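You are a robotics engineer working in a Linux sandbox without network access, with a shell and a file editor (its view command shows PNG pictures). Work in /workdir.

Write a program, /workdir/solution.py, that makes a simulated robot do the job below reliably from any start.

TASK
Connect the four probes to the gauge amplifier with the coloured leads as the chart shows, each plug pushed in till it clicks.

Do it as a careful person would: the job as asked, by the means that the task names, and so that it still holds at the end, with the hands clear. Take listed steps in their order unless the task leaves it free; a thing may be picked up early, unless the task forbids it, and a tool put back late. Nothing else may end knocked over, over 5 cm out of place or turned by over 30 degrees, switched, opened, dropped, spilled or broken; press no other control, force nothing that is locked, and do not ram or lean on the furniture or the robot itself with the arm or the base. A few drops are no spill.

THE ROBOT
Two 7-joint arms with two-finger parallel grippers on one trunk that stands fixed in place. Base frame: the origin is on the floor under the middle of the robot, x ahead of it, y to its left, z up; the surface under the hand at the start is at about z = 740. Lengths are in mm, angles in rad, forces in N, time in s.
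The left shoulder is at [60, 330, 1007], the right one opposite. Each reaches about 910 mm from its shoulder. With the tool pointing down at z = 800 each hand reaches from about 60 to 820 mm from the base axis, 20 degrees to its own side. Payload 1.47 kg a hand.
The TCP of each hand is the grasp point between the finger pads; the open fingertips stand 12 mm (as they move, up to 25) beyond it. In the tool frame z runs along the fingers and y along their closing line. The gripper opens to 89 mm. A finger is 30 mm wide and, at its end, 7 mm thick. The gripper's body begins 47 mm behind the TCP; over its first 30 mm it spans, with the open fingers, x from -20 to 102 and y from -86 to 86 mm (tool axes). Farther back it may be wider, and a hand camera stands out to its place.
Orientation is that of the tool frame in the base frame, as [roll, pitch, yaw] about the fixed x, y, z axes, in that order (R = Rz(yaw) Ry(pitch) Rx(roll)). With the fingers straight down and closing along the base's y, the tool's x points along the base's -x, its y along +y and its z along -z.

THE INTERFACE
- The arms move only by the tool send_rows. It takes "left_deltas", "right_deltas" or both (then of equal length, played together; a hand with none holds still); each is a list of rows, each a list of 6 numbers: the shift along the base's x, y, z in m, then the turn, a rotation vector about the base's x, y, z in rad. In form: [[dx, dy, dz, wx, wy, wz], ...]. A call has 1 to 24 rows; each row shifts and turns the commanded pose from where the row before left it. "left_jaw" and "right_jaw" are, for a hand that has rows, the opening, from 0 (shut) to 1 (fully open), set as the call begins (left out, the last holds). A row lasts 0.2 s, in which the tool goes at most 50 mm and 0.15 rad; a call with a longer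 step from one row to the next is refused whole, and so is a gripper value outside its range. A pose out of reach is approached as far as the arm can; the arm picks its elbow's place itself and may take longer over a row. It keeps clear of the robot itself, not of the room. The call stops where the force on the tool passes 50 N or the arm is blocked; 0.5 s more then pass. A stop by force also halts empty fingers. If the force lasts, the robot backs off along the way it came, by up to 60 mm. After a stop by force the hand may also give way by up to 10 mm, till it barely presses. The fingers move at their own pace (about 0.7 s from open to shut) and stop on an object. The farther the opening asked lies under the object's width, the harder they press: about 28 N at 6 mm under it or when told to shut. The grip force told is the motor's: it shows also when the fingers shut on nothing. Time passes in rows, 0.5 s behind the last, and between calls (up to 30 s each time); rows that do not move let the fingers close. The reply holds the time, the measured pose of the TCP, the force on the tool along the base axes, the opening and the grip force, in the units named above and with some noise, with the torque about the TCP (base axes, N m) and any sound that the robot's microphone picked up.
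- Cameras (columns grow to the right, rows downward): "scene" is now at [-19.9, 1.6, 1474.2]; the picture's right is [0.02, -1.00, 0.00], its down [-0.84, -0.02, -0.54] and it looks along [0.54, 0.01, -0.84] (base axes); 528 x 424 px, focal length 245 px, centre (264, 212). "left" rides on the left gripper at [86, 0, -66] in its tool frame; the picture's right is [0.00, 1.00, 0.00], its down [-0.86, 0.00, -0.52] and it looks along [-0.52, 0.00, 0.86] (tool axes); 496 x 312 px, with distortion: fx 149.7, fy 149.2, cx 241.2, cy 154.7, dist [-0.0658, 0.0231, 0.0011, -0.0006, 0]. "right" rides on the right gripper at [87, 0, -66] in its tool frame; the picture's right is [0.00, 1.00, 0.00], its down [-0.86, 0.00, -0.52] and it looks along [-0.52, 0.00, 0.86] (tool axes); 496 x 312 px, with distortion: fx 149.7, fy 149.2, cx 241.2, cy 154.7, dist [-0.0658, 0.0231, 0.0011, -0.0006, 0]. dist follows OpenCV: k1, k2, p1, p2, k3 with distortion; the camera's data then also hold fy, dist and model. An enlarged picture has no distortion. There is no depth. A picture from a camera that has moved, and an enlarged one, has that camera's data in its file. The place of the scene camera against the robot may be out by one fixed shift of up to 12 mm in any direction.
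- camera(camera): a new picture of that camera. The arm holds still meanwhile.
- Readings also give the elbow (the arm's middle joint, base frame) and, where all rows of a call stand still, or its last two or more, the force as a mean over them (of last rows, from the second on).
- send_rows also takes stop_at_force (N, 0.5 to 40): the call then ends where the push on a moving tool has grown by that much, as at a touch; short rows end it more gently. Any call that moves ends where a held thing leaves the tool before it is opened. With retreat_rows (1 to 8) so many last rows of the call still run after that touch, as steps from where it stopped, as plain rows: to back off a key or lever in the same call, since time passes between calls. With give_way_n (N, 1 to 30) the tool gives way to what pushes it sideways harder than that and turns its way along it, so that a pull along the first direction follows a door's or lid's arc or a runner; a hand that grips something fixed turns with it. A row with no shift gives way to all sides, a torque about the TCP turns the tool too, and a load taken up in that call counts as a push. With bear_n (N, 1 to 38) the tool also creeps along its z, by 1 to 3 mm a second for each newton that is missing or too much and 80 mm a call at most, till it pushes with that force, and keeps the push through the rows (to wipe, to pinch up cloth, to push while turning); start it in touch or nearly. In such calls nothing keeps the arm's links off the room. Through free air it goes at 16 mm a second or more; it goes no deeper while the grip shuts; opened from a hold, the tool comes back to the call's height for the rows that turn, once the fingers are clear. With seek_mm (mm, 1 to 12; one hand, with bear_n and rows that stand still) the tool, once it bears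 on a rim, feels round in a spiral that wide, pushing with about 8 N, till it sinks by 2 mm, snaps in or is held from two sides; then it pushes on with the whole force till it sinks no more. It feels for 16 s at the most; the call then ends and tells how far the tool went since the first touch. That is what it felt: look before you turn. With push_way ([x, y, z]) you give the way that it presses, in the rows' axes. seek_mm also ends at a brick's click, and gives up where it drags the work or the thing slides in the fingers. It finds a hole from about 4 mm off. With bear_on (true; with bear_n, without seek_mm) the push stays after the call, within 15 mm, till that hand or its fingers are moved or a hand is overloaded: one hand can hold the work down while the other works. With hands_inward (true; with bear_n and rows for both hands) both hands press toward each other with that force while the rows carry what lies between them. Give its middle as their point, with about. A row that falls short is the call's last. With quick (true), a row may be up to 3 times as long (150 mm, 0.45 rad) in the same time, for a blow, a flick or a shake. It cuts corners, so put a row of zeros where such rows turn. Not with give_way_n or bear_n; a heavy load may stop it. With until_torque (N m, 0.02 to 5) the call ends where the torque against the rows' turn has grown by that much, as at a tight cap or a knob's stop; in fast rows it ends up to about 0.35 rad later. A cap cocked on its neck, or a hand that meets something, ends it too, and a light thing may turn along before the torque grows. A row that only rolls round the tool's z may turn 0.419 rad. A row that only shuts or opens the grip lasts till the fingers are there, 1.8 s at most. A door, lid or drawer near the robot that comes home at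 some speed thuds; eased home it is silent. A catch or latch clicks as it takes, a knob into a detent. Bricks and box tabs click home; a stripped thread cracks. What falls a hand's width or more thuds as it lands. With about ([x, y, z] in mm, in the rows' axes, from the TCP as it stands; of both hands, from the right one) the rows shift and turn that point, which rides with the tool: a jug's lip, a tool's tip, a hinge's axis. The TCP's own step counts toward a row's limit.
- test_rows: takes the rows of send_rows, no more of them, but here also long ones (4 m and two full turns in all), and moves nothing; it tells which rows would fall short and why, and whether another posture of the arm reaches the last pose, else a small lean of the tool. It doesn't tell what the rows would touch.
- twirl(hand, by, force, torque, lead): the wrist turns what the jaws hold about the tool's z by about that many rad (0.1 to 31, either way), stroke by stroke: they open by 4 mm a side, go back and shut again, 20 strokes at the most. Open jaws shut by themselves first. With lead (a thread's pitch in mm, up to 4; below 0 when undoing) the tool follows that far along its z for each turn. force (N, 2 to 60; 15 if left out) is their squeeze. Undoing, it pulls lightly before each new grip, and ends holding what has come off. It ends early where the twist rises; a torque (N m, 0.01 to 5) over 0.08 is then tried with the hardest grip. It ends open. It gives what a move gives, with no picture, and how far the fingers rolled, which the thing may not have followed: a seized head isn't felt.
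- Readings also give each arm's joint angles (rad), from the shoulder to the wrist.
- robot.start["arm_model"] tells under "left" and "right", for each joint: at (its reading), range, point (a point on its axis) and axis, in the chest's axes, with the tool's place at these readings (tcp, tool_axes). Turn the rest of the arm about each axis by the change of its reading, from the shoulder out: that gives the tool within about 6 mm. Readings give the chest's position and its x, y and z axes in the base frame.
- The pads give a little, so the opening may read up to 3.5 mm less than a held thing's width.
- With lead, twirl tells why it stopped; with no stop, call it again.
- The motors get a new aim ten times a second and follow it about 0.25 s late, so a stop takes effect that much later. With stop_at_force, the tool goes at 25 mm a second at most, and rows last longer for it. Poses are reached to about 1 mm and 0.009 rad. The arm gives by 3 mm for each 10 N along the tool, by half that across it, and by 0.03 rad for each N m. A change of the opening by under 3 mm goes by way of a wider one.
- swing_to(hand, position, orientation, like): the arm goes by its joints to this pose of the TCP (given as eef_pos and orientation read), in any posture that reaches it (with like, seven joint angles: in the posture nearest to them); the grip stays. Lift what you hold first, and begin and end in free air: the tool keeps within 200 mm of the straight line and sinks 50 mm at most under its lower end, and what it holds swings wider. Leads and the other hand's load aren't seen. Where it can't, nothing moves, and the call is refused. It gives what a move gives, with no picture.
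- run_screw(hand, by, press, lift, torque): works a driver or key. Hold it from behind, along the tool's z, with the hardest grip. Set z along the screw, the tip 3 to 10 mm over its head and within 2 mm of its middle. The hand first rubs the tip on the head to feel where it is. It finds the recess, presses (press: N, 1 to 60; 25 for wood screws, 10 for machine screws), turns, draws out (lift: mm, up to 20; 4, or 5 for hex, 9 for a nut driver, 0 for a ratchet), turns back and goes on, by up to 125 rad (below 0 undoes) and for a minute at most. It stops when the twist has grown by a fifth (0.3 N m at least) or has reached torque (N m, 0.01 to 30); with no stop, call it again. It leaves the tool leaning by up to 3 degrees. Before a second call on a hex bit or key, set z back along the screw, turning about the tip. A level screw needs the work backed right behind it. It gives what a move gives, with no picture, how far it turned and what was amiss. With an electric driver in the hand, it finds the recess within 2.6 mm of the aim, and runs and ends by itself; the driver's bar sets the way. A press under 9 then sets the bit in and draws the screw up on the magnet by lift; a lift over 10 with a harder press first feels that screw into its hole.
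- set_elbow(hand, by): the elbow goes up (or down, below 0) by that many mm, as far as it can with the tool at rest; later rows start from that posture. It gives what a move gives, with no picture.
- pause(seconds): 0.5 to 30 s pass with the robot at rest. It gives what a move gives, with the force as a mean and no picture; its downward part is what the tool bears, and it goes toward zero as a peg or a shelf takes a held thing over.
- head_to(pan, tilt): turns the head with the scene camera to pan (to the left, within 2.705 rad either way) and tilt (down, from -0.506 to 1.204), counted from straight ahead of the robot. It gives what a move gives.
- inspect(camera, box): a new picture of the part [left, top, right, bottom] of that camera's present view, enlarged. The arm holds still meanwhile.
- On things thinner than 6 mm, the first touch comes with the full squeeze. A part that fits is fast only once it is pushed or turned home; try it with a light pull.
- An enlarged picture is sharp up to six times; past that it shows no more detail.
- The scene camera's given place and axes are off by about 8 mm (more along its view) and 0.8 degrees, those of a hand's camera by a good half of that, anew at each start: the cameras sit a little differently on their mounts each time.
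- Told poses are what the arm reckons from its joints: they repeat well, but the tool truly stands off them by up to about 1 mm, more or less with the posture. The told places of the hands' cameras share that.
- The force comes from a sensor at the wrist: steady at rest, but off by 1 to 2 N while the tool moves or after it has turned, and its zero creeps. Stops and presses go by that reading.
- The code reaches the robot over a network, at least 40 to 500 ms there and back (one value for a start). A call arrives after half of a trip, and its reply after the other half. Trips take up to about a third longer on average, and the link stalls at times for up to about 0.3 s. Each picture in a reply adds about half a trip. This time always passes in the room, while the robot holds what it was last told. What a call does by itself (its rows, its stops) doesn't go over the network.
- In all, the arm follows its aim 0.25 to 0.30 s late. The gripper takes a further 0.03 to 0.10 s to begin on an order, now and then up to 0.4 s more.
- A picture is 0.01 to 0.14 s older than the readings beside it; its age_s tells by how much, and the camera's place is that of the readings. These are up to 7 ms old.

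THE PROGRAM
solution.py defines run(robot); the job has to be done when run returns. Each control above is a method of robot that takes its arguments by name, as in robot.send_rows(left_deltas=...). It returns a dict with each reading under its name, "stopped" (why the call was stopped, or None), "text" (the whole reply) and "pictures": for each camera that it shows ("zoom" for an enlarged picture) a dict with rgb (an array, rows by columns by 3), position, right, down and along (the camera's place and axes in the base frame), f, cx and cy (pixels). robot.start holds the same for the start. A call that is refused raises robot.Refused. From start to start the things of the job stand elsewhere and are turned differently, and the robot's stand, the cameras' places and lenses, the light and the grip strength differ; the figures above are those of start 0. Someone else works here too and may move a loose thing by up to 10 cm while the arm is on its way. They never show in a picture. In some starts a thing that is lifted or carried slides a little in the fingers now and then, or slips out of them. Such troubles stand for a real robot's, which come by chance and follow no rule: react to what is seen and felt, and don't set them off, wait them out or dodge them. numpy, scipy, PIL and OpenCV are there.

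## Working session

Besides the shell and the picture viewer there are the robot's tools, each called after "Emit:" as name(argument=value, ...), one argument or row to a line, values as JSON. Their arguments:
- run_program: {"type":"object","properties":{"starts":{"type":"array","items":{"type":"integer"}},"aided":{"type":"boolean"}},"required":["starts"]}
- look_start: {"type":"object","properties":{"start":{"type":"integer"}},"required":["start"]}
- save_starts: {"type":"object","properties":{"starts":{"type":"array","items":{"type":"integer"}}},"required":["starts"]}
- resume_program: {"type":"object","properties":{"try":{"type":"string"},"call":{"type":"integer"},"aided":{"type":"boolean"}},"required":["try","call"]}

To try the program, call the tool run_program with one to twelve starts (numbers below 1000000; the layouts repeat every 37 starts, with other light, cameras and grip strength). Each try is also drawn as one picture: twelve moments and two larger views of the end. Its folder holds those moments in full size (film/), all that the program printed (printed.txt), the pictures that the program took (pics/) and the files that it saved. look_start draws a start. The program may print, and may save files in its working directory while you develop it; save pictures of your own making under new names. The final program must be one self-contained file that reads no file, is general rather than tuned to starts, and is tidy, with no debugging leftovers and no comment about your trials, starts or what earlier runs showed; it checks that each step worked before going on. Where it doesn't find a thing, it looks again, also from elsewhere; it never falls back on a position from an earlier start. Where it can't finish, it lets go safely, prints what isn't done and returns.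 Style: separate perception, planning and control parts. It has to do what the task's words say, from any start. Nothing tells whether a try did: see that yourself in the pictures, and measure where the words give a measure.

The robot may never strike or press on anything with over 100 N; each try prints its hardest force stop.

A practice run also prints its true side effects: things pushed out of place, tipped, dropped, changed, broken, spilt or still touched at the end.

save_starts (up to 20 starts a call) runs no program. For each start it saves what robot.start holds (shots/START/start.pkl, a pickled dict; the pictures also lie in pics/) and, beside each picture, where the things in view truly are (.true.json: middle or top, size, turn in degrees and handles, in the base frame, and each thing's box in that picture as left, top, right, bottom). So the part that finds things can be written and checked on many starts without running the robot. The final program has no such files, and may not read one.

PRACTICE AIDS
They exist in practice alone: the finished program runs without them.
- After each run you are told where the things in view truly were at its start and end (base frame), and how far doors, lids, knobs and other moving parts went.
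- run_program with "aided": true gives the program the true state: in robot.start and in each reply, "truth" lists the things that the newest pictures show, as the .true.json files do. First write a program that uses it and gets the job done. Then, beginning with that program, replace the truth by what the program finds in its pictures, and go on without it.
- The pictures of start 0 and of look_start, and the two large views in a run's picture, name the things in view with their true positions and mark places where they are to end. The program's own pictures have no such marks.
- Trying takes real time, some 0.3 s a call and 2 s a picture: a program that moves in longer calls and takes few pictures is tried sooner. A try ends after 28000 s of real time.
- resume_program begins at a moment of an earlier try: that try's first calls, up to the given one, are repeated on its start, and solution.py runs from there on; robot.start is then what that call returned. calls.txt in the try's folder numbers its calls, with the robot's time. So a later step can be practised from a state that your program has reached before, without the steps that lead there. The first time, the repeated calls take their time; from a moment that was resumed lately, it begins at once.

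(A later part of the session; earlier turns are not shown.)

```bash
cd /workdir && wc -l dev/src/*.py solution.py && cat dev/build.sh && ls; ls dev
```

```text
   169 dev/src/a_head.py
    90 dev/src/b_view.py
   132 dev/src/c_station.py
    75 dev/src/d_chart.py
   260 dev/src/e_plugs.py
   307 dev/src/f_plan.py
   164 dev/src/m_arm.py
   180 dev/src/n_hand.py
   232 dev/src/p_job.py
  1629 solution.py
  3238 total
#!/bin/bash
# build.sh [extra files]: joins the source parts into solution.py
cd /workdir; cat dev/src/*.py > dev/sol.py; cat dev/sol.py "$@" > solution.py; python3 -c "import solution"
dev
pics
runs
shots
solution.py
start0
stats.py
ba0.py
build.sh
dbg.py
drift.py
e1.py
e2.py
e3.py
e4.py
e5.py
e6.py
e7.py
e8.py
ed.py
ev.py
held_015.pkl
held_set.py
jl.py
lib.py
ol.py
rp.py
sheet.py
sm.py
sol.py
src
sv.py
t1.py
t2.py
t20.py
t21.py
t22.py
t23.py
t24.py
t25.py
t26.py
t27.py
t28.py
t29.py
t3.py
t4.py
t5.py
t6.py
t7.py
t8.py
v015.py
v1.py
x1.py
```

```bash
cd /workdir && cat dev/src/a_head.py dev/src/b_view.py dev/src/c_station.py
```

```text
"""Connect the four probes to the gauge amplifier as the wiring chart shows.

Parts: the known shapes, perception, planning, control, and the job that joins them.
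Lengths are in mm, angles in rad and forces in N; places are in the base frame.
"""
from collections import Counter, namedtuple
from contextlib import suppress
from dataclasses import dataclass, field, replace
from itertools import permutations, product

import cv2
import numpy as np
from scipy import ndimage
from scipy.optimize import least_squares, linear_sum_assignment, minimize
from scipy.spatial.transform import Rotation

# ======================================================================================
# Shapes
# ======================================================================================

UP = np.array([0.0, 0.0, 1.0])
TABLE_Z = 740.0
EDGE_DEPTH = 320.0  # the table's edge before the sockets
COLOURS = ("red", "yellow", "green", "blue")
SIDE = {"left": 1, "right": -1}

# A plug, as (place along its axis, radius), counted from the middle of the coloured body.
PLUG_RADIUS = 7.0
CABLE_RADIUS = 2.0
PLUG_TIP = 26.5
PLUG_TAIL = ((-32.0, 2.0), (-21.0, 2.0))
PLUG_BOOT = ((-20.0, 3.0), (-10.0, 4.5))
PLUG_BODY = ((-10.0, 6.9), (10.0, 6.9))
PLUG_COLLAR = ((10.0, 6.9), (18.5, 6.9))
PIN_LENGTH = 8.0
HOME_WITHIN = 4.5  # how well a picture tells that a plug is all the way in
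LEAD_LENGTH = 570.0
LYING_Z = TABLE_Z + PLUG_RADIUS

FINGER_REACH = 24.5  # fingertips beyond the TCP when nearly shut
FINGER_HALF_WIDTH = 15.0
FINGER_THICKNESS = 7.0
FINGER_BACK = (8.0, 13.5, 8.0)  # its thicker part: half width, thickness, height over the tip
FULL_GAP = 89.0


@dataclass(frozen=True)
class PanelShape:
    """A row of sockets: how they are spaced and what one looks like from the front."""
    name: str
    count: int
    pitch: float
    height: float  # of the sockets over the table
    top: float  # of the housing over the table
    plinth: float  # height of what juts out under the sockets
    half_width: float
    label: tuple  # a socket's label: height over the socket, half width, half height
    rings: tuple  # (outer radius, brightness), from the middle outward


PROBES = PanelShape("probes", 4, 52.0, 106.0, 135.0, 29.0, 120.0, (19.0, 16.0, 4.6),
                    ((3.1, 0.0), (4.1, 0.6), (7.0, 0.0), (10.7, 1.0), (12.5, 0.0)))
AMPLIFIER = PanelShape("amplifier", 5, 46.0, 52.0, 112.0, 6.0, 132.0, (19.2, 20.5, 7.0),
                       ((3.1, 0.0), (4.1, 0.3), (9.5, 0.0), (12.5, 1.0)))


def heading(yaw, pitch=0.0):
    """Unit vector at a compass angle, raised by pitch."""
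    return np.array([np.cos(yaw) * np.cos(pitch), np.sin(yaw) * np.cos(pitch), np.sin(pitch)])


def wrap(angle):
    return (angle + np.pi) % (2 * np.pi) - np.pi


def tool_axes(yaw, lean=0.0, roll=0.0):
    """Tool axes (columns). Fingers down, facing yaw; lean tips them forward, roll to the left."""
    turn = Rotation.from_euler("ZYX", [yaw, -lean, roll]).as_matrix()
    return turn @ np.diag([-1.0, 1.0, -1.0])


@dataclass
class Panel:
    """A row of sockets in the room. Plugs go in along yaw; socket 0 is the leftmost."""
    shape: PanelShape
    centre: np.ndarray
    yaw: float

    @property
    def inward(self):
        return heading(self.yaw)

    @property
    def leftward(self):
        return heading(self.yaw + np.pi / 2)

    @property
    def sockets(self):
        offsets = ((self.shape.count - 1) / 2 - np.arange(self.shape.count)) * self.shape.pitch
        return self.centre + np.outer(offsets, self.leftward)

    def local(self, points):
        """Places as (behind the face, left of the middle, over the table)."""
        foot = np.array([*self.centre[:2], TABLE_Z])
        return (np.asarray(points) - foot) @ np.array([self.inward, self.leftward, UP]).T

    def held_off(self, place, distance):
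        """A place, drawn back if need be to that distance before the face."""
        return place - max(0.0, distance + self.local(place)[0]) * self.inward


@dataclass
class Plug:
    """A plug in the room; its pin points along yaw and pitch."""
    colour: str
    centre: np.ndarray
    yaw: float
    pitch: float = 0.0
    score: float = 0.0

    @property
    def axis(self):
        return heading(self.yaw, self.pitch)

    def at(self, along):
        return self.centre + np.multiply.outer(along, self.axis)


End = namedtuple("End", "colour hand")  # one end of a lead, and the hand that plugs it in


@dataclass
class Station:
    """The panel that each hand serves, each end's socket in it, and the ends plugged in."""
    panels: dict
    wiring: dict
    seated: set = field(default_factory=set)

    @property
    def centre(self):
        return np.mean([panel.centre for panel in self.panels.values()], axis=0)

    def socket(self, end):
        return self.panels[end.hand].sockets[self.wiring[end]]

    def seat(self, end):
        """How that end's plug stands when it is home."""
        panel = self.panels[end.hand]
        return Plug(end.colour, self.socket(end) - (PLUG_TIP - PIN_LENGTH) * panel.inward, panel.yaw)

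    def on_bench(self, place):
        """Whether a loose plug can lie at that place."""
        spots = [panel.local(place) for panel in self.panels.values()]
        return (all(behind < -4 or abs(aside) > 150 for behind, aside, _ in spots)
                and any(-420 < behind < 150 and abs(aside) < 520 for behind, aside, _ in spots))


@dataclass
class Layout:
    """The loose plugs, for each colour the places its cable covers, and the sights that show them."""
    plugs: list
    cables: dict
    sights: list


class Trouble(Exception):
    """A step did not work."""


# ======================================================================================
# Perception: pictures
# ======================================================================================

class View:
    """An undistorted picture and its camera. fix is the camera's mounting error."""

    def __init__(self, picture, fix=np.zeros(6)):
        self.picture = picture
        self.rgb = np.asarray(picture["rgb"])
        self.f = float(picture["f"])
        self.middle = np.array([picture["cx"], picture["cy"]], float) - 0.5
        told = np.array([picture["right"], picture["down"], picture["along"]], float)
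        self.position = np.asarray(picture["position"], float) + fix[:3] @ told
        self.axes = Rotation.from_rotvec(fix[3:]).as_matrix() @ told

    @property
    def grey(self):
        return self.rgb.astype(np.float32).mean(axis=2)

    @property
    def size(self):
        return np.array(self.rgb.shape[1::-1])

    def project(self, points):
        local = (np.asarray(points, float) - self.position) @ self.axes.T
        return self.middle + self.f * local[..., :2] / np.maximum(local[..., 2:], 1.0)

    def rays(self, pixels):
        flat = (np.asarray(pixels, float) - self.middle) / self.f
        return flat @ self.axes[:2] + self.axes[2]

    def on_plane(self, pixels, point, normal):
        rays = self.rays(pixels)
        reach = ((point - self.position) @ normal) / (rays @ normal)
        return self.position + rays * reach[..., None]

    def at_height(self, pixels, z):
        return self.on_plane(pixels, z * UP, UP)

    def shows(self, points, margin=0):
        pixels = self.project(points)
        return np.all((pixels >= margin) & (pixels <= self.size - 1 - margin), axis=-1)

    def sample(self, image, grid):
        """The image's values at a 2-D grid of places in the room."""
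        pixels = self.project(grid).astype(np.float32)
        return cv2.remap(image, pixels[..., 0], pixels[..., 1], cv2.INTER_LINEAR,
                         borderMode=cv2.BORDER_REPLICATE)


def plane_grid(origin, across, down, half_across, half_down, step):
    """Places on a plane, laid out like the pixels of a picture centred on origin."""
    columns = np.arange(-round(half_across / step), round(half_across / step) + 1) * step
    rows = np.arange(-round(half_down / step), round(half_down / step) + 1) * step
    return origin + columns[None, :, None] * across + rows[:, None, None] * down


def disc(diameter):
    size = int(diameter) // 2 * 2 + 1
    y, x = np.mgrid[:size, :size] - size // 2
    return (np.hypot(x, y) <= diameter / 2).astype(np.uint8)


def neutral_colour(rgb):
    """The colour of the pale surfaces that fill most of a picture."""
    pixels = rgb.reshape(-1, 3)[::7].astype(np.float32)
    value = pixels.max(axis=1)
    pale = (value - pixels.min(axis=1) < 0.45 * value) & (value >= np.percentile(value, 60))
    return np.median(pixels[pale] if pale.sum() > 50 else pixels, axis=0)


def colour_maps(rgb, neutral):
    """For each lead colour, and for 'black', how much each pixel has of it (0 to 1)."""
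    level = (rgb.astype(np.float32) + 4) / (neutral + 4)
    red, green, blue = cv2.split(cv2.GaussianBlur(level, (0, 0), 0.6))
    value = np.maximum(np.maximum(red, green), blue)
    strength = {
        "red": (red - np.maximum(green, blue) - 0.5 * np.abs(green - blue), 0.22, 0.42),
        "yellow": (np.minimum(red, green) - blue - 0.5 * np.abs(red - 1.1 * green), 0.17, 0.37),
        "green": (green - np.maximum(red, blue), 0.12, 0.26),
        "blue": (np.minimum(blue - red, 1.6 * (blue - green)), 0.28, 0.48),
    }
    maps = {name: np.clip((excess / (value + 0.05) - low) / (high - low), 0, 1)
            for name, (excess, low, high) in strength.items()}
    coloured = np.maximum.reduce(list(maps.values()))
    maps["black"] = np.clip((0.55 - value) / 0.25, 0, 1) * (1 - coloured)
    return maps


# ======================================================================================
# Perception: the sockets
# ======================================================================================

def find_housings(view):
    """Rough middles of the two blue housings: (probe bridge, amplifier), or None."""
    level = (view.rgb.astype(np.float32) + 4) / (neutral_colour(view.rgb) + 4)
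    blueness = level[..., 2] / level[..., 0]
    bluish = ((blueness > 1.27) & (blueness < 3.0) & (level[..., 2] > 0.2)).astype(np.float32)
    step = 4.0
    grid = plane_grid(np.array([620.0, 0.0, TABLE_Z + AMPLIFIER.top]),
                      heading(-np.pi / 2), heading(np.pi), 650, 300, step)
    mask = ((view.sample(bluish, grid) > 0.5) & view.shows(grid)).astype(np.uint8)
    solid = cv2.morphologyEx(mask, cv2.MORPH_CLOSE, np.ones((5, 5), np.uint8))
    solid = cv2.erode(solid, np.ones((15, 47), np.uint8), borderValue=0)
    count, labels, stats, _ = cv2.connectedComponentsWithStats(solid)
    patches = grid[cv2.morphologyEx(mask, cv2.MORPH_OPEN, np.ones((4, 4), np.uint8)) > 0]
    for label in sorted(range(1, count), key=lambda i: -stats[i, cv2.CC_STAT_AREA]):
        amplifier = grid[labels == label].mean(axis=0)
        apart = np.abs(patches - amplifier)
        bridge = patches[(apart[:, 0] < 70) & (apart[:, 1] > 165) & (apart[:, 1] < 450)]
        if len(bridge) * step ** 2 > 1500:
            return np.percentile(bridge, [5, 95], axis=0).mean(axis=0), amplifier
    return None


def socket_likeness(face, shape, step):
    """How much each pixel of a front view, step mm apart, looks like the middle of a socket."""
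    radii, brightness = np.array(shape.rings).T
    half = round(radii[-1] / step)
    fine = (np.mgrid[:4 * (2 * half + 1), :4 * (2 * half + 1)] - 4 * half - 1.5) * step / 4
    ring = np.minimum(np.searchsorted(radii, np.hypot(*fine)), len(radii) - 1)
    template = cv2.resize(brightness[ring].astype(np.float32), None, fx=0.25, fy=0.25,
                          interpolation=cv2.INTER_AREA)
    window = disc(2 * half).astype(np.float32)
    template = (template - template[window > 0].mean()) * window
    total, squares, match = (cv2.filter2D(image, -1, kernel) for image, kernel
                             in ((face, window), (face ** 2, window), (face, template)))
    contrast = np.sqrt(np.maximum(squares - total ** 2 / window.sum(), 9 * window.sum()))
    return match / (contrast * np.linalg.norm(template))


def socket_response(view, panel, around, half_sizes, step, scales):
    """How much each place on the panel's face looks like a socket of about its size: (response, places)."""
    rim = round(15 / step)
    grid = plane_grid(around, -panel.leftward, -UP, *np.add(half_sizes, rim * step), step)
    face = view.sample(view.grey, grid) - 100
    response = np.max([socket_likeness(face, panel.shape, step / scale) for scale in scales], axis=0)
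    return (response * view.shows(grid, 3))[rim:-rim, rim:-rim], grid[rim:-rim, rim:-rim]


def find_panel(view, shape, near):
    """The row of sockets of that shape close to a rough place, or None."""
    guess = Panel(shape, np.array([near[0], near[1], TABLE_Z + shape.height]), 0.0)
    step = 0.5
    response, places = socket_response(view, guess, guess.centre, (180, 70), step, np.linspace(0.8, 1.22, 7))
    peaks = (response > 0.4) & (response == ndimage.maximum_filter(response, size=31))
    strongest = places[peaks][np.argsort(-response[peaks])[:40]]
    response = cv2.dilate(response, disc(5))
    best_score, best = 0.5, None
    for first, last in permutations(view.at_height(view.project(strongest), guess.centre[2]), 2):
        x, y, _ = (first - last) / ((shape.count - 1) * shape.pitch)
        if abs(x) < 0.25 and 0.8 < y < 1.25:
            row = view.project(np.linspace(first, last, shape.count))
            cells = (places[0, 0] - view.on_plane(row, guess.centre, guess.inward))[:, :0:-1] / step
            score = ndimage.map_coordinates(response, cells.T, order=1).mean()
            if score > best_score:
                best_score, best = score, Panel(shape, (first + last) / 2, -np.arctan2(x, y))
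    return best


def sight_sockets(view, panel, radius):
    """Pixels of the sockets seen within radius of where they are expected: {index: pixel}."""
    step = 0.25
    sightings = {}
    for index, socket in enumerate(panel.sockets):
        response, places = socket_response(view, panel, socket, (radius, radius), step, (0.94, 1, 1.06))
        peak = np.unravel_index(response.argmax(), response.shape)
        inside = all(0 < i < n - 1 for i, n in zip(peak, response.shape))
        if inside and response[peak] > 0.6:
            near = tuple(slice(i - 1, i + 2) for i in peak)
            weights = response[near] - response[near].min() + 1e-6
            sightings[index] = view.project(np.average(places[near].reshape(-1, 3), axis=0,
                                                       weights=weights.ravel()))
    return sightings


def calibrate(pictures, panel):
    """Fit a hand camera's mounting error and the panel's place to pictures from several sides.

    Returns (fix, panel, number of sightings, their typical misfit in mm).
    """
    shape = panel.shape
    panel = find_panel(View(pictures[0]), shape, panel.centre) or panel
    state = np.r_[np.zeros(6), panel.centre, panel.yaw]

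    def misfit(state, sightings):
        sockets = Panel(shape, state[6:9], state[9]).sockets
        errors = []
        for picture, seen in zip(pictures, sightings):
            view = View(picture, state[:6])
            errors += [(view.project(sockets[i]) - pixel) * np.linalg.norm(sockets[i] - view.position)
                       / view.f for i, pixel in seen.items()]
        return np.ravel(errors)

    def residuals(state, sightings):
        errors = misfit(state, sightings) / 0.4
        return np.r_[errors / (1 + (errors / 3) ** 2) ** 0.35, state[:3] / 4, state[3:6] / 0.008,
                     (state[8] - TABLE_Z - shape.height) / 0.4]

    for radius in (16, 6, 3):
        panel = Panel(shape, state[6:9], state[9])
        sightings = [sight_sockets(View(p, state[:6]), panel, radius) for p in pictures]
        state = least_squares(residuals, state, args=(sightings,), x_scale="jac").x
    errors = misfit(state, sightings)
    spread = np.sqrt(np.mean(errors ** 2)) if errors.size else np.inf
    return state[:6], Panel(shape, state[6:9], state[9]), errors.size // 2, spread


def align_camera(pictures, rough_panels, panels):
    """The scene camera's mounting error, from its pictures of panels whose place is now known."""
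    sightings = [sight_sockets(View(p), rough, 6) for p, rough in zip(pictures, rough_panels)]

    def residuals(fix):
        errors = [View(picture, fix).project(panel.sockets[i]) - pixel
                  for picture, panel, seen in zip(pictures, panels, sightings)
                  for i, pixel in seen.items()]
        return np.r_[np.ravel(errors), fix[:3] / 10, fix[3:] / 0.014]

    return least_squares(residuals, np.zeros(6), x_scale="jac").x
```

```bash
cd /workdir && cat dev/src/d_chart.py dev/src/e_plugs.py
```

```text
# ======================================================================================
# Perception: the chart
# ======================================================================================

def word_image(patch):
    """Dark writing on a pale patch, cut to its outline and brought to a standard size."""
    pale, dark = np.percentile(patch, [90, 2])
    ink = np.clip((pale - patch) / max(pale - dark, 1.0), 0, 1).astype(np.float32)
    rows, columns = np.nonzero(ink > 0.5)
    if pale - dark < 15 or len(rows) < 20:
        return None
    word = ink[rows.min():rows.max() + 1, columns.min():columns.max() + 1]
    return cv2.GaussianBlur(cv2.resize(word, (96, 28), interpolation=cv2.INTER_AREA), (0, 0), 1.2)


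def likeness(word, other):
    """How alike two words are in the quarter where they differ most (1: the same)."""
    if word is None or other is None:
        return 0.0
    roomy = cv2.copyMakeBorder(other, 1, 1, 3, 3, cv2.BORDER_REPLICATE)
    return min(cv2.matchTemplate(roomy[:, x:x + 30], word[:, x:x + 24], cv2.TM_CCOEFF_NORMED).max()
               for x in range(0, 96, 24))


def socket_labels(view, panel):
    """The word printed over each socket."""
    over, half_width, half_height = panel.shape.label
    grids = [plane_grid(socket + over * UP, -panel.leftward, -UP, half_width, half_height, 0.2)
             for socket in panel.sockets]
    return [word_image(view.sample(view.grey, grid)) for grid in grids]


def chart_rows(view, near):
    """For each coloured bar on the leaning chart near a place: (its ends, the words at its ends)."""
    step = 0.7
    grid = plane_grid(near, heading(-np.pi / 2), -heading(0.0, np.radians(60)), 420, 230, step)
    maps = colour_maps(view.rgb, neutral_colour(view.rgb))
    grey = view.sample(view.grey, grid)
    visible = view.shows(grid)
    paper = cv2.blur(cv2.dilate(grey, np.ones((31, 31), np.uint8)), (15, 15))
    _, _, boxes, _ = cv2.connectedComponentsWithStats((grey > 0.8 * paper).astype(np.uint8),
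                                                      connectivity=4)
    boxes = [b[:4] for b in boxes if 65 < b[2] * step < 150 and 28 < b[3] * step < 75]

    def word_beside(column, row):
        for x, y, w, h in boxes:
            if x < column < x + w and y < row < y + h:
                patch = grey[y:y + h, x:x + w].copy()
                pale = np.percentile(patch, 90)
                parts, _ = ndimage.label(np.pad(patch < 0.75 * pale, 1, constant_values=True))
                patch[(parts == parts[0, 0])[1:-1, 1:-1]] = pale
                return word_image(patch)
        return None

    rows = {}
    for colour in COLOURS:
        mask = ((view.sample(maps[colour], grid) > 0.5) & visible).astype(np.uint8)
        _, _, bars, middles = cv2.connectedComponentsWithStats(mask)
        for (x, _, w, h, _), (_, row) in zip(bars[1:], middles[1:]):
            if 110 < w * step < 260 and h * step < 30:
                words = word_beside(x - 0.25 * w, row), word_beside(x + 1.25 * w, row)
                if all(word is not None for word in words):
                    rows[colour] = grid[int(row), [x, x + w - 1]], words
    return rows


def match_labels(words, label_sets):
    """For each word of the chart, the index of the socket that bears it; None if unsure."""
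    table = np.max([[[likeness(word, label) for label in labels] for word in words]
                    for labels in label_sets], axis=0)
    rows, indices = linear_sum_assignment(table, maximize=True)
    sure = table[rows, indices].min() > 0.5 and np.array_equal(indices, table.argmax(axis=1))
    return [int(i) for i in indices] if sure else None


# ======================================================================================
# Perception: plugs and cables
# ======================================================================================

RING = np.linspace(0, 2 * np.pi, 20, endpoint=False)


def outline(view, plug, part):
    """The outline in the picture of one round part of a plug."""
    side = heading(plug.yaw + np.pi / 2)
    over = heading(plug.yaw, plug.pitch + np.pi / 2)
    circle = np.outer(np.cos(RING), side) + np.outer(np.sin(RING), over)
    points = np.vstack([plug.at(along) + radius * circle for along, radius in part])
    return cv2.convexHull(view.project(points).astype(np.float32))[:, 0]


class Sight:
    """A view sorted by colour, against which plug poses can be scored."""

    def __init__(self, view, neutral=None):
        self.view = view
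        self.neutral = neutral_colour(view.rgb) if neutral is None else neutral
        self.maps = colour_maps(view.rgb, self.neutral)
        self.hidden, self.row_sums = {}, {}
        for name, share in self.maps.items():
            others = sum(self.maps[colour] for colour in COLOURS if colour != name)
            if name in COLOURS:
                others = cv2.dilate(others, disc(4))
            self.hidden[name] = hidden = np.minimum(others, 1 - share)
            for key, votes in ((name, 2 * share - 1 + hidden), ("over " + name, hidden)):
                self.row_sums[key] = np.cumsum(votes, axis=1) - votes / 2

    def votes_inside(self, name, polygon):
        """Pixels of that colour less the other pixels, inside a convex polygon."""
        corners = np.vstack([polygon, polygon[:1]]).astype(float)
        edges = np.diff(corners, axis=0)
        points = corners[:-1, None] + edges[:, None] * ((np.arange(6) + 0.5) / 6)[:, None]
        sums = ndimage.map_coordinates(self.row_sums[name], [points[..., 1], points[..., 0]],
                                       order=1, mode="nearest")
        return np.sign(cv2.contourArea(polygon, True)) * (sums.mean(axis=1) @ edges[:, 1])

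    def votes_visible(self, name, polygon, cover):
        votes = self.votes_inside(name, polygon)
        if cover is not None:
            area, shared = cv2.intersectConvexConvex(polygon, cover)
            if area > 0.5 and shared is not None:
                votes -= self.votes_inside(name, shared[:, 0])
        return votes

    def score(self, plug):
        """The pixels that speak for a plug in this pose, less those against; other leads abstain."""
        view = self.view
        body, boot = outline(view, plug, PLUG_BODY), outline(view, plug, PLUG_BOOT)
        camera_along = (view.position - plug.centre) @ plug.axis
        if camera_along < PLUG_BODY[0][0]:
            return self.votes_visible(plug.colour, body, boot) + self.votes_inside("black", boot)
        collar = outline(view, plug, PLUG_COLLAR) if camera_along > PLUG_BODY[1][0] else None
        return self.votes_visible(plug.colour, body, collar) + self.votes_visible("black", boot, body)

    def score_with_tail(self, plug):
        return self.score(plug) + self.votes_inside(plug.colour, outline(self.view, plug, PLUG_TAIL))

    def full_score(self, plug):
        """The score of a plug at that place in a perfect picture."""
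        body = outline(self.view, plug, PLUG_BODY)
        return 1.15 * (cv2.contourArea(body) - 0.4 * self.votes_inside("over " + plug.colour, body))


def best_pose(rating, steps):
    """The offsets, searched in units of steps, that give the highest rating."""
    count = len(steps)
    found = np.zeros(count)
    for size in (1.0, 0.4):
        simplex = found + size * np.vstack([np.zeros(count), np.eye(count)])
        found = minimize(lambda x: -rating(x * steps), found, method="Nelder-Mead",
                         options={"initial_simplex": simplex, "xatol": 0.04, "fatol": 1e-3}).x
    return found * steps


def fit_lying(sight, guess):
    """Refine the pose of a plug that lies on the table."""
    size = sight.full_score(guess)

    def moved(x):
        return replace(guess, centre=guess.centre + [x[0], x[1], 0], yaw=guess.yaw + x[2])

    plug = moved(best_pose(lambda x: sight.score(moved(x)) / size, np.array([2.0, 2.0, 0.15])))
    return replace(plug, score=sight.score(plug) / size)


def fit_held(sight, guess):
    """Refine the pose of a plug between the fingers, where it can slide and tip but not swing."""
    size = sight.full_score(guess)
    ways = np.array([heading(guess.yaw), heading(guess.yaw + np.pi / 2), UP])
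    usual = np.array([3.0, 1.0, 1.2, 0.1])

    def moved(x):
        return replace(guess, centre=guess.centre + x[:3] @ ways, pitch=guess.pitch + x[3])

    def rating(x):
        return sight.score(moved(x)) / size - 0.01 * np.sum(np.sqrt(1 + (x / usual) ** 2))

    rough = max((np.array([along, 0, 0, pitch]) for along in range(-15, 16, 3)
                 for pitch in (-0.4, -0.2, 0.0, 0.2, 0.4)), key=rating)
    plug = moved(rough + best_pose(lambda x: rating(rough + x), usual))
    return replace(plug, score=sight.score(plug) / size)


def fit_raised(near, far, seen):
    """The pose of a plug that may be off the table, sought along the ray on which far has seen it."""
    ray = (seen.centre - far.view.position) / (far.view.position - seen.centre)[2]
    foot = seen.centre + (seen.centre[2] - LYING_Z) * ray

    def lifted(height, dip):
        x, y, z = seen.axis + dip * ray
        return Plug(seen.colour, foot - height * ray, np.arctan2(y, x), np.arctan2(z, np.hypot(x, y)))

    def moved(x):
        return Plug(guess.colour, guess.centre + x[:3], guess.yaw + x[3], guess.pitch + x[4])

    guess = max((lifted(height, dip) for height in range(0, 90, 4) for dip in (-0.3, 0, 0.3, 0.7, 1.3)),
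                key=lambda plug: near.score(plug) / near.full_score(plug))
    sizes = {sight: sight.full_score(guess) for sight in (near, far)}
    plug = moved(best_pose(lambda x: sum(sight.score(moved(x)) / size for sight, size in sizes.items()),
                           np.array([2.0, 2.0, 2.0, 0.15, 0.15])))
    return replace(plug, score=min(sight.score(plug) / size for sight, size in sizes.items()))


def standing_out(sight, seat):
    """How far a sight shows a plug short of being home; infinite if it shows none at that socket."""
    size = sight.full_score(seat)

    def moved(x):
        return replace(seat, centre=seat.at(-x[0]) + x[1] * heading(seat.yaw + np.pi / 2))

    out, aside = best_pose(lambda x: sight.score(moved(x)) / size, np.array([3.0, 1.5]))
    score = sight.score(moved((out, aside))) / size
    print("DBG seated", round(out, 1), round(aside, 1), round(score, 2))
    return out if score > 0.35 and abs(aside) < 5 and abs(out) < PIN_LENGTH + 4 else np.inf


def find_plugs(sight, colour, allowed):
    """Likely poses of plugs of one colour that lie at allowed places on the table."""
    view = sight.view
    middle = view.at_height(view.size / 2, LYING_Z)
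    scale = view.f / ((middle - view.position) @ view.axes[2])
    own, hidden = (cv2.GaussianBlur(share[colour], (0, 0), 4.5 * scale)
                   for share in (sight.maps, sight.hidden))
    thick = own / (1 - 0.5 * hidden)
    peaks = (thick > 0.48) & (thick == ndimage.maximum_filter(thick, size=int(14 * scale) | 1))
    rows, columns = np.nonzero(peaks)
    order = np.argsort(-thick[rows, columns])
    places = view.at_height(np.c_[columns, rows][order].reshape(-1, 2), LYING_Z)
    guesses = [max((Plug(colour, place, yaw) for yaw in RING), key=sight.score_with_tail)
               for place in [place for place in places if allowed(place)][:14]]
    return [guess for guess in guesses if sight.score(guess) > 0.15 * sight.full_score(guess)]


def distinct(plugs):
    """The first of each group of finds at the same place."""
    kept = []
    for plug in plugs:
        if all(np.linalg.norm(plug.centre - other.centre) > 12 for other in kept):
            kept.append(plug)
    return kept


def cable_points(sight, colour, plugs):
    """Places on the table that a colour's cable covers in a sight, its plugs left out."""
    mask = (sight.maps[colour] > 0.5).astype(np.uint8)
    for plug in plugs:
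        if plug.colour == colour:
            swollen = [(along * 1.2, radius + 2) for along, radius in PLUG_BODY]
            cv2.fillConvexPoly(mask, np.round(outline(sight.view, plug, swollen)).astype(np.int32), 0)
    return sight.view.at_height(np.c_[columns, rows].reshape(-1, 2), TABLE_Z + 3)


def see_layout(sights, station, expected=()):
    """The loose plugs and the cables that these sights show. Expected plugs may be half hidden."""
    def confirmed(guesses_in, least):
        fitted = [fit_lying(sight, guess) for sight in sights for guess in guesses_in(sight)
                  if sight.view.shows(guess.at(np.array([-20, 14]))).all()]
        return sorted((plug for plug in fitted if plug.score > least), key=lambda plug: -plug.score)

    def fresh(sight):
        return [guess for colour in COLOURS for guess in find_plugs(sight, colour, station.on_bench)]

    plugs = distinct(confirmed(lambda _: expected, 0.28) + confirmed(fresh, 0.6 if expected else 0.44))
    cables = {colour: np.vstack([cable_points(sight, colour, plugs) for sight in sights])
              for colour in COLOURS}
    return Layout(plugs, cables, sights)


def find_again(plug, close, overall):
    """The plug in a close look that answers to one seen before, or None.

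    If both looks together show it off the table, it is entered so in the close look's layout.
    """
    def distance(other):
        return np.linalg.norm(other.centre - plug.centre)

    lying = min((p for p in close.plugs if p.colour == plug.colour), key=distance, default=None)
    if lying and distance(lying) < 4 and lying.score > 0.65:
        return lying
    near = close.sights[0]
    lifted = max((fit_raised(near, far, plug) for far in overall.sights if far.view.shows(plug.centre)),
                 key=lambda p: p.score, default=None)
    print("DBG lifted", lying and (np.round(lying.centre - plug.centre, 1), round(lying.score, 2)), lifted and (np.round(lifted.centre - plug.centre, 1), round(np.degrees(lifted.pitch)), round(lifted.score, 2)))
    if not lifted or lifted.centre[2] < LYING_Z + 2.5 or lifted.score < 0.45:
        return lying
    shadow = near.view.at_height(near.view.project(lifted.centre), LYING_Z)
    close.plugs = [lifted] + [p for p in close.plugs
                              if p.colour != plug.colour or np.linalg.norm(p.centre - shadow) > 20]
    return lifted


def trace_cable(plug, layout, length):
    """Places (x, y) along the cable that leaves a plug, about 6 mm apart."""
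    points = layout.cables[plug.colour][:, :2]
    line, way = [plug.at(PLUG_BOOT[0][0])[:2]], -plug.axis[:2]
    while length > 0:
        offsets = points - line[-1]
        distances = np.linalg.norm(offsets, axis=1)
        ahead = offsets @ way > 0.75 * distances
        rings = (ahead & (np.abs(distances - stride) < 1.5) for stride in (6, 12, 18))
        ring = next((ring for ring in rings if ring.sum() > 2), None)
        if ring is None:
            break
        stride = np.median(offsets[ring], axis=0)
        line.append(line[-1] + stride)
        length -= np.linalg.norm(stride)
        way = way + stride / np.linalg.norm(stride)
        way /= np.linalg.norm(way)
    return np.array(line)


def raised(points, eye, colour, sights):
    """Cable points seen from an eye, moved up their rays to where other sights show that cable."""
    rays = (eye - points) / (eye - points)[:, 2:]
    ladder = points[:, None] + np.arange(0.0, 110.0, 3.0)[:, None] * rays[:, None]
    agreed = np.zeros(ladder.shape[:2], bool)
    for sight in sights:
        near_cable = cv2.dilate((sight.maps[colour] > 0.4).astype(np.uint8), disc(5))
        pixels = np.moveaxis(sight.view.project(ladder), -1, 0)[::-1]
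        agreed |= ndimage.map_coordinates(near_cable, pixels, order=0) > 0
    return ladder[np.arange(len(points)), agreed.argmax(axis=1)]


def merged(close, overall):
    """A close look's layout, given heights and filled up round its edge from the overall one."""
    view = close.sights[0].view
    plugs = [plug for plug in overall.plugs if not view.shows(plug.at(np.array([-25, 25]))).all()
             and all(np.linalg.norm(plug.centre - other.centre) > 15 for other in close.plugs)]
    cables = {colour: np.vstack([raised(close.cables[colour], view.position, colour, overall.sights),
                                 points[~view.shows(points, 4)]])
              for colour, points in overall.cables.items()}
    return Layout(close.plugs + plugs, cables, close.sights)
```

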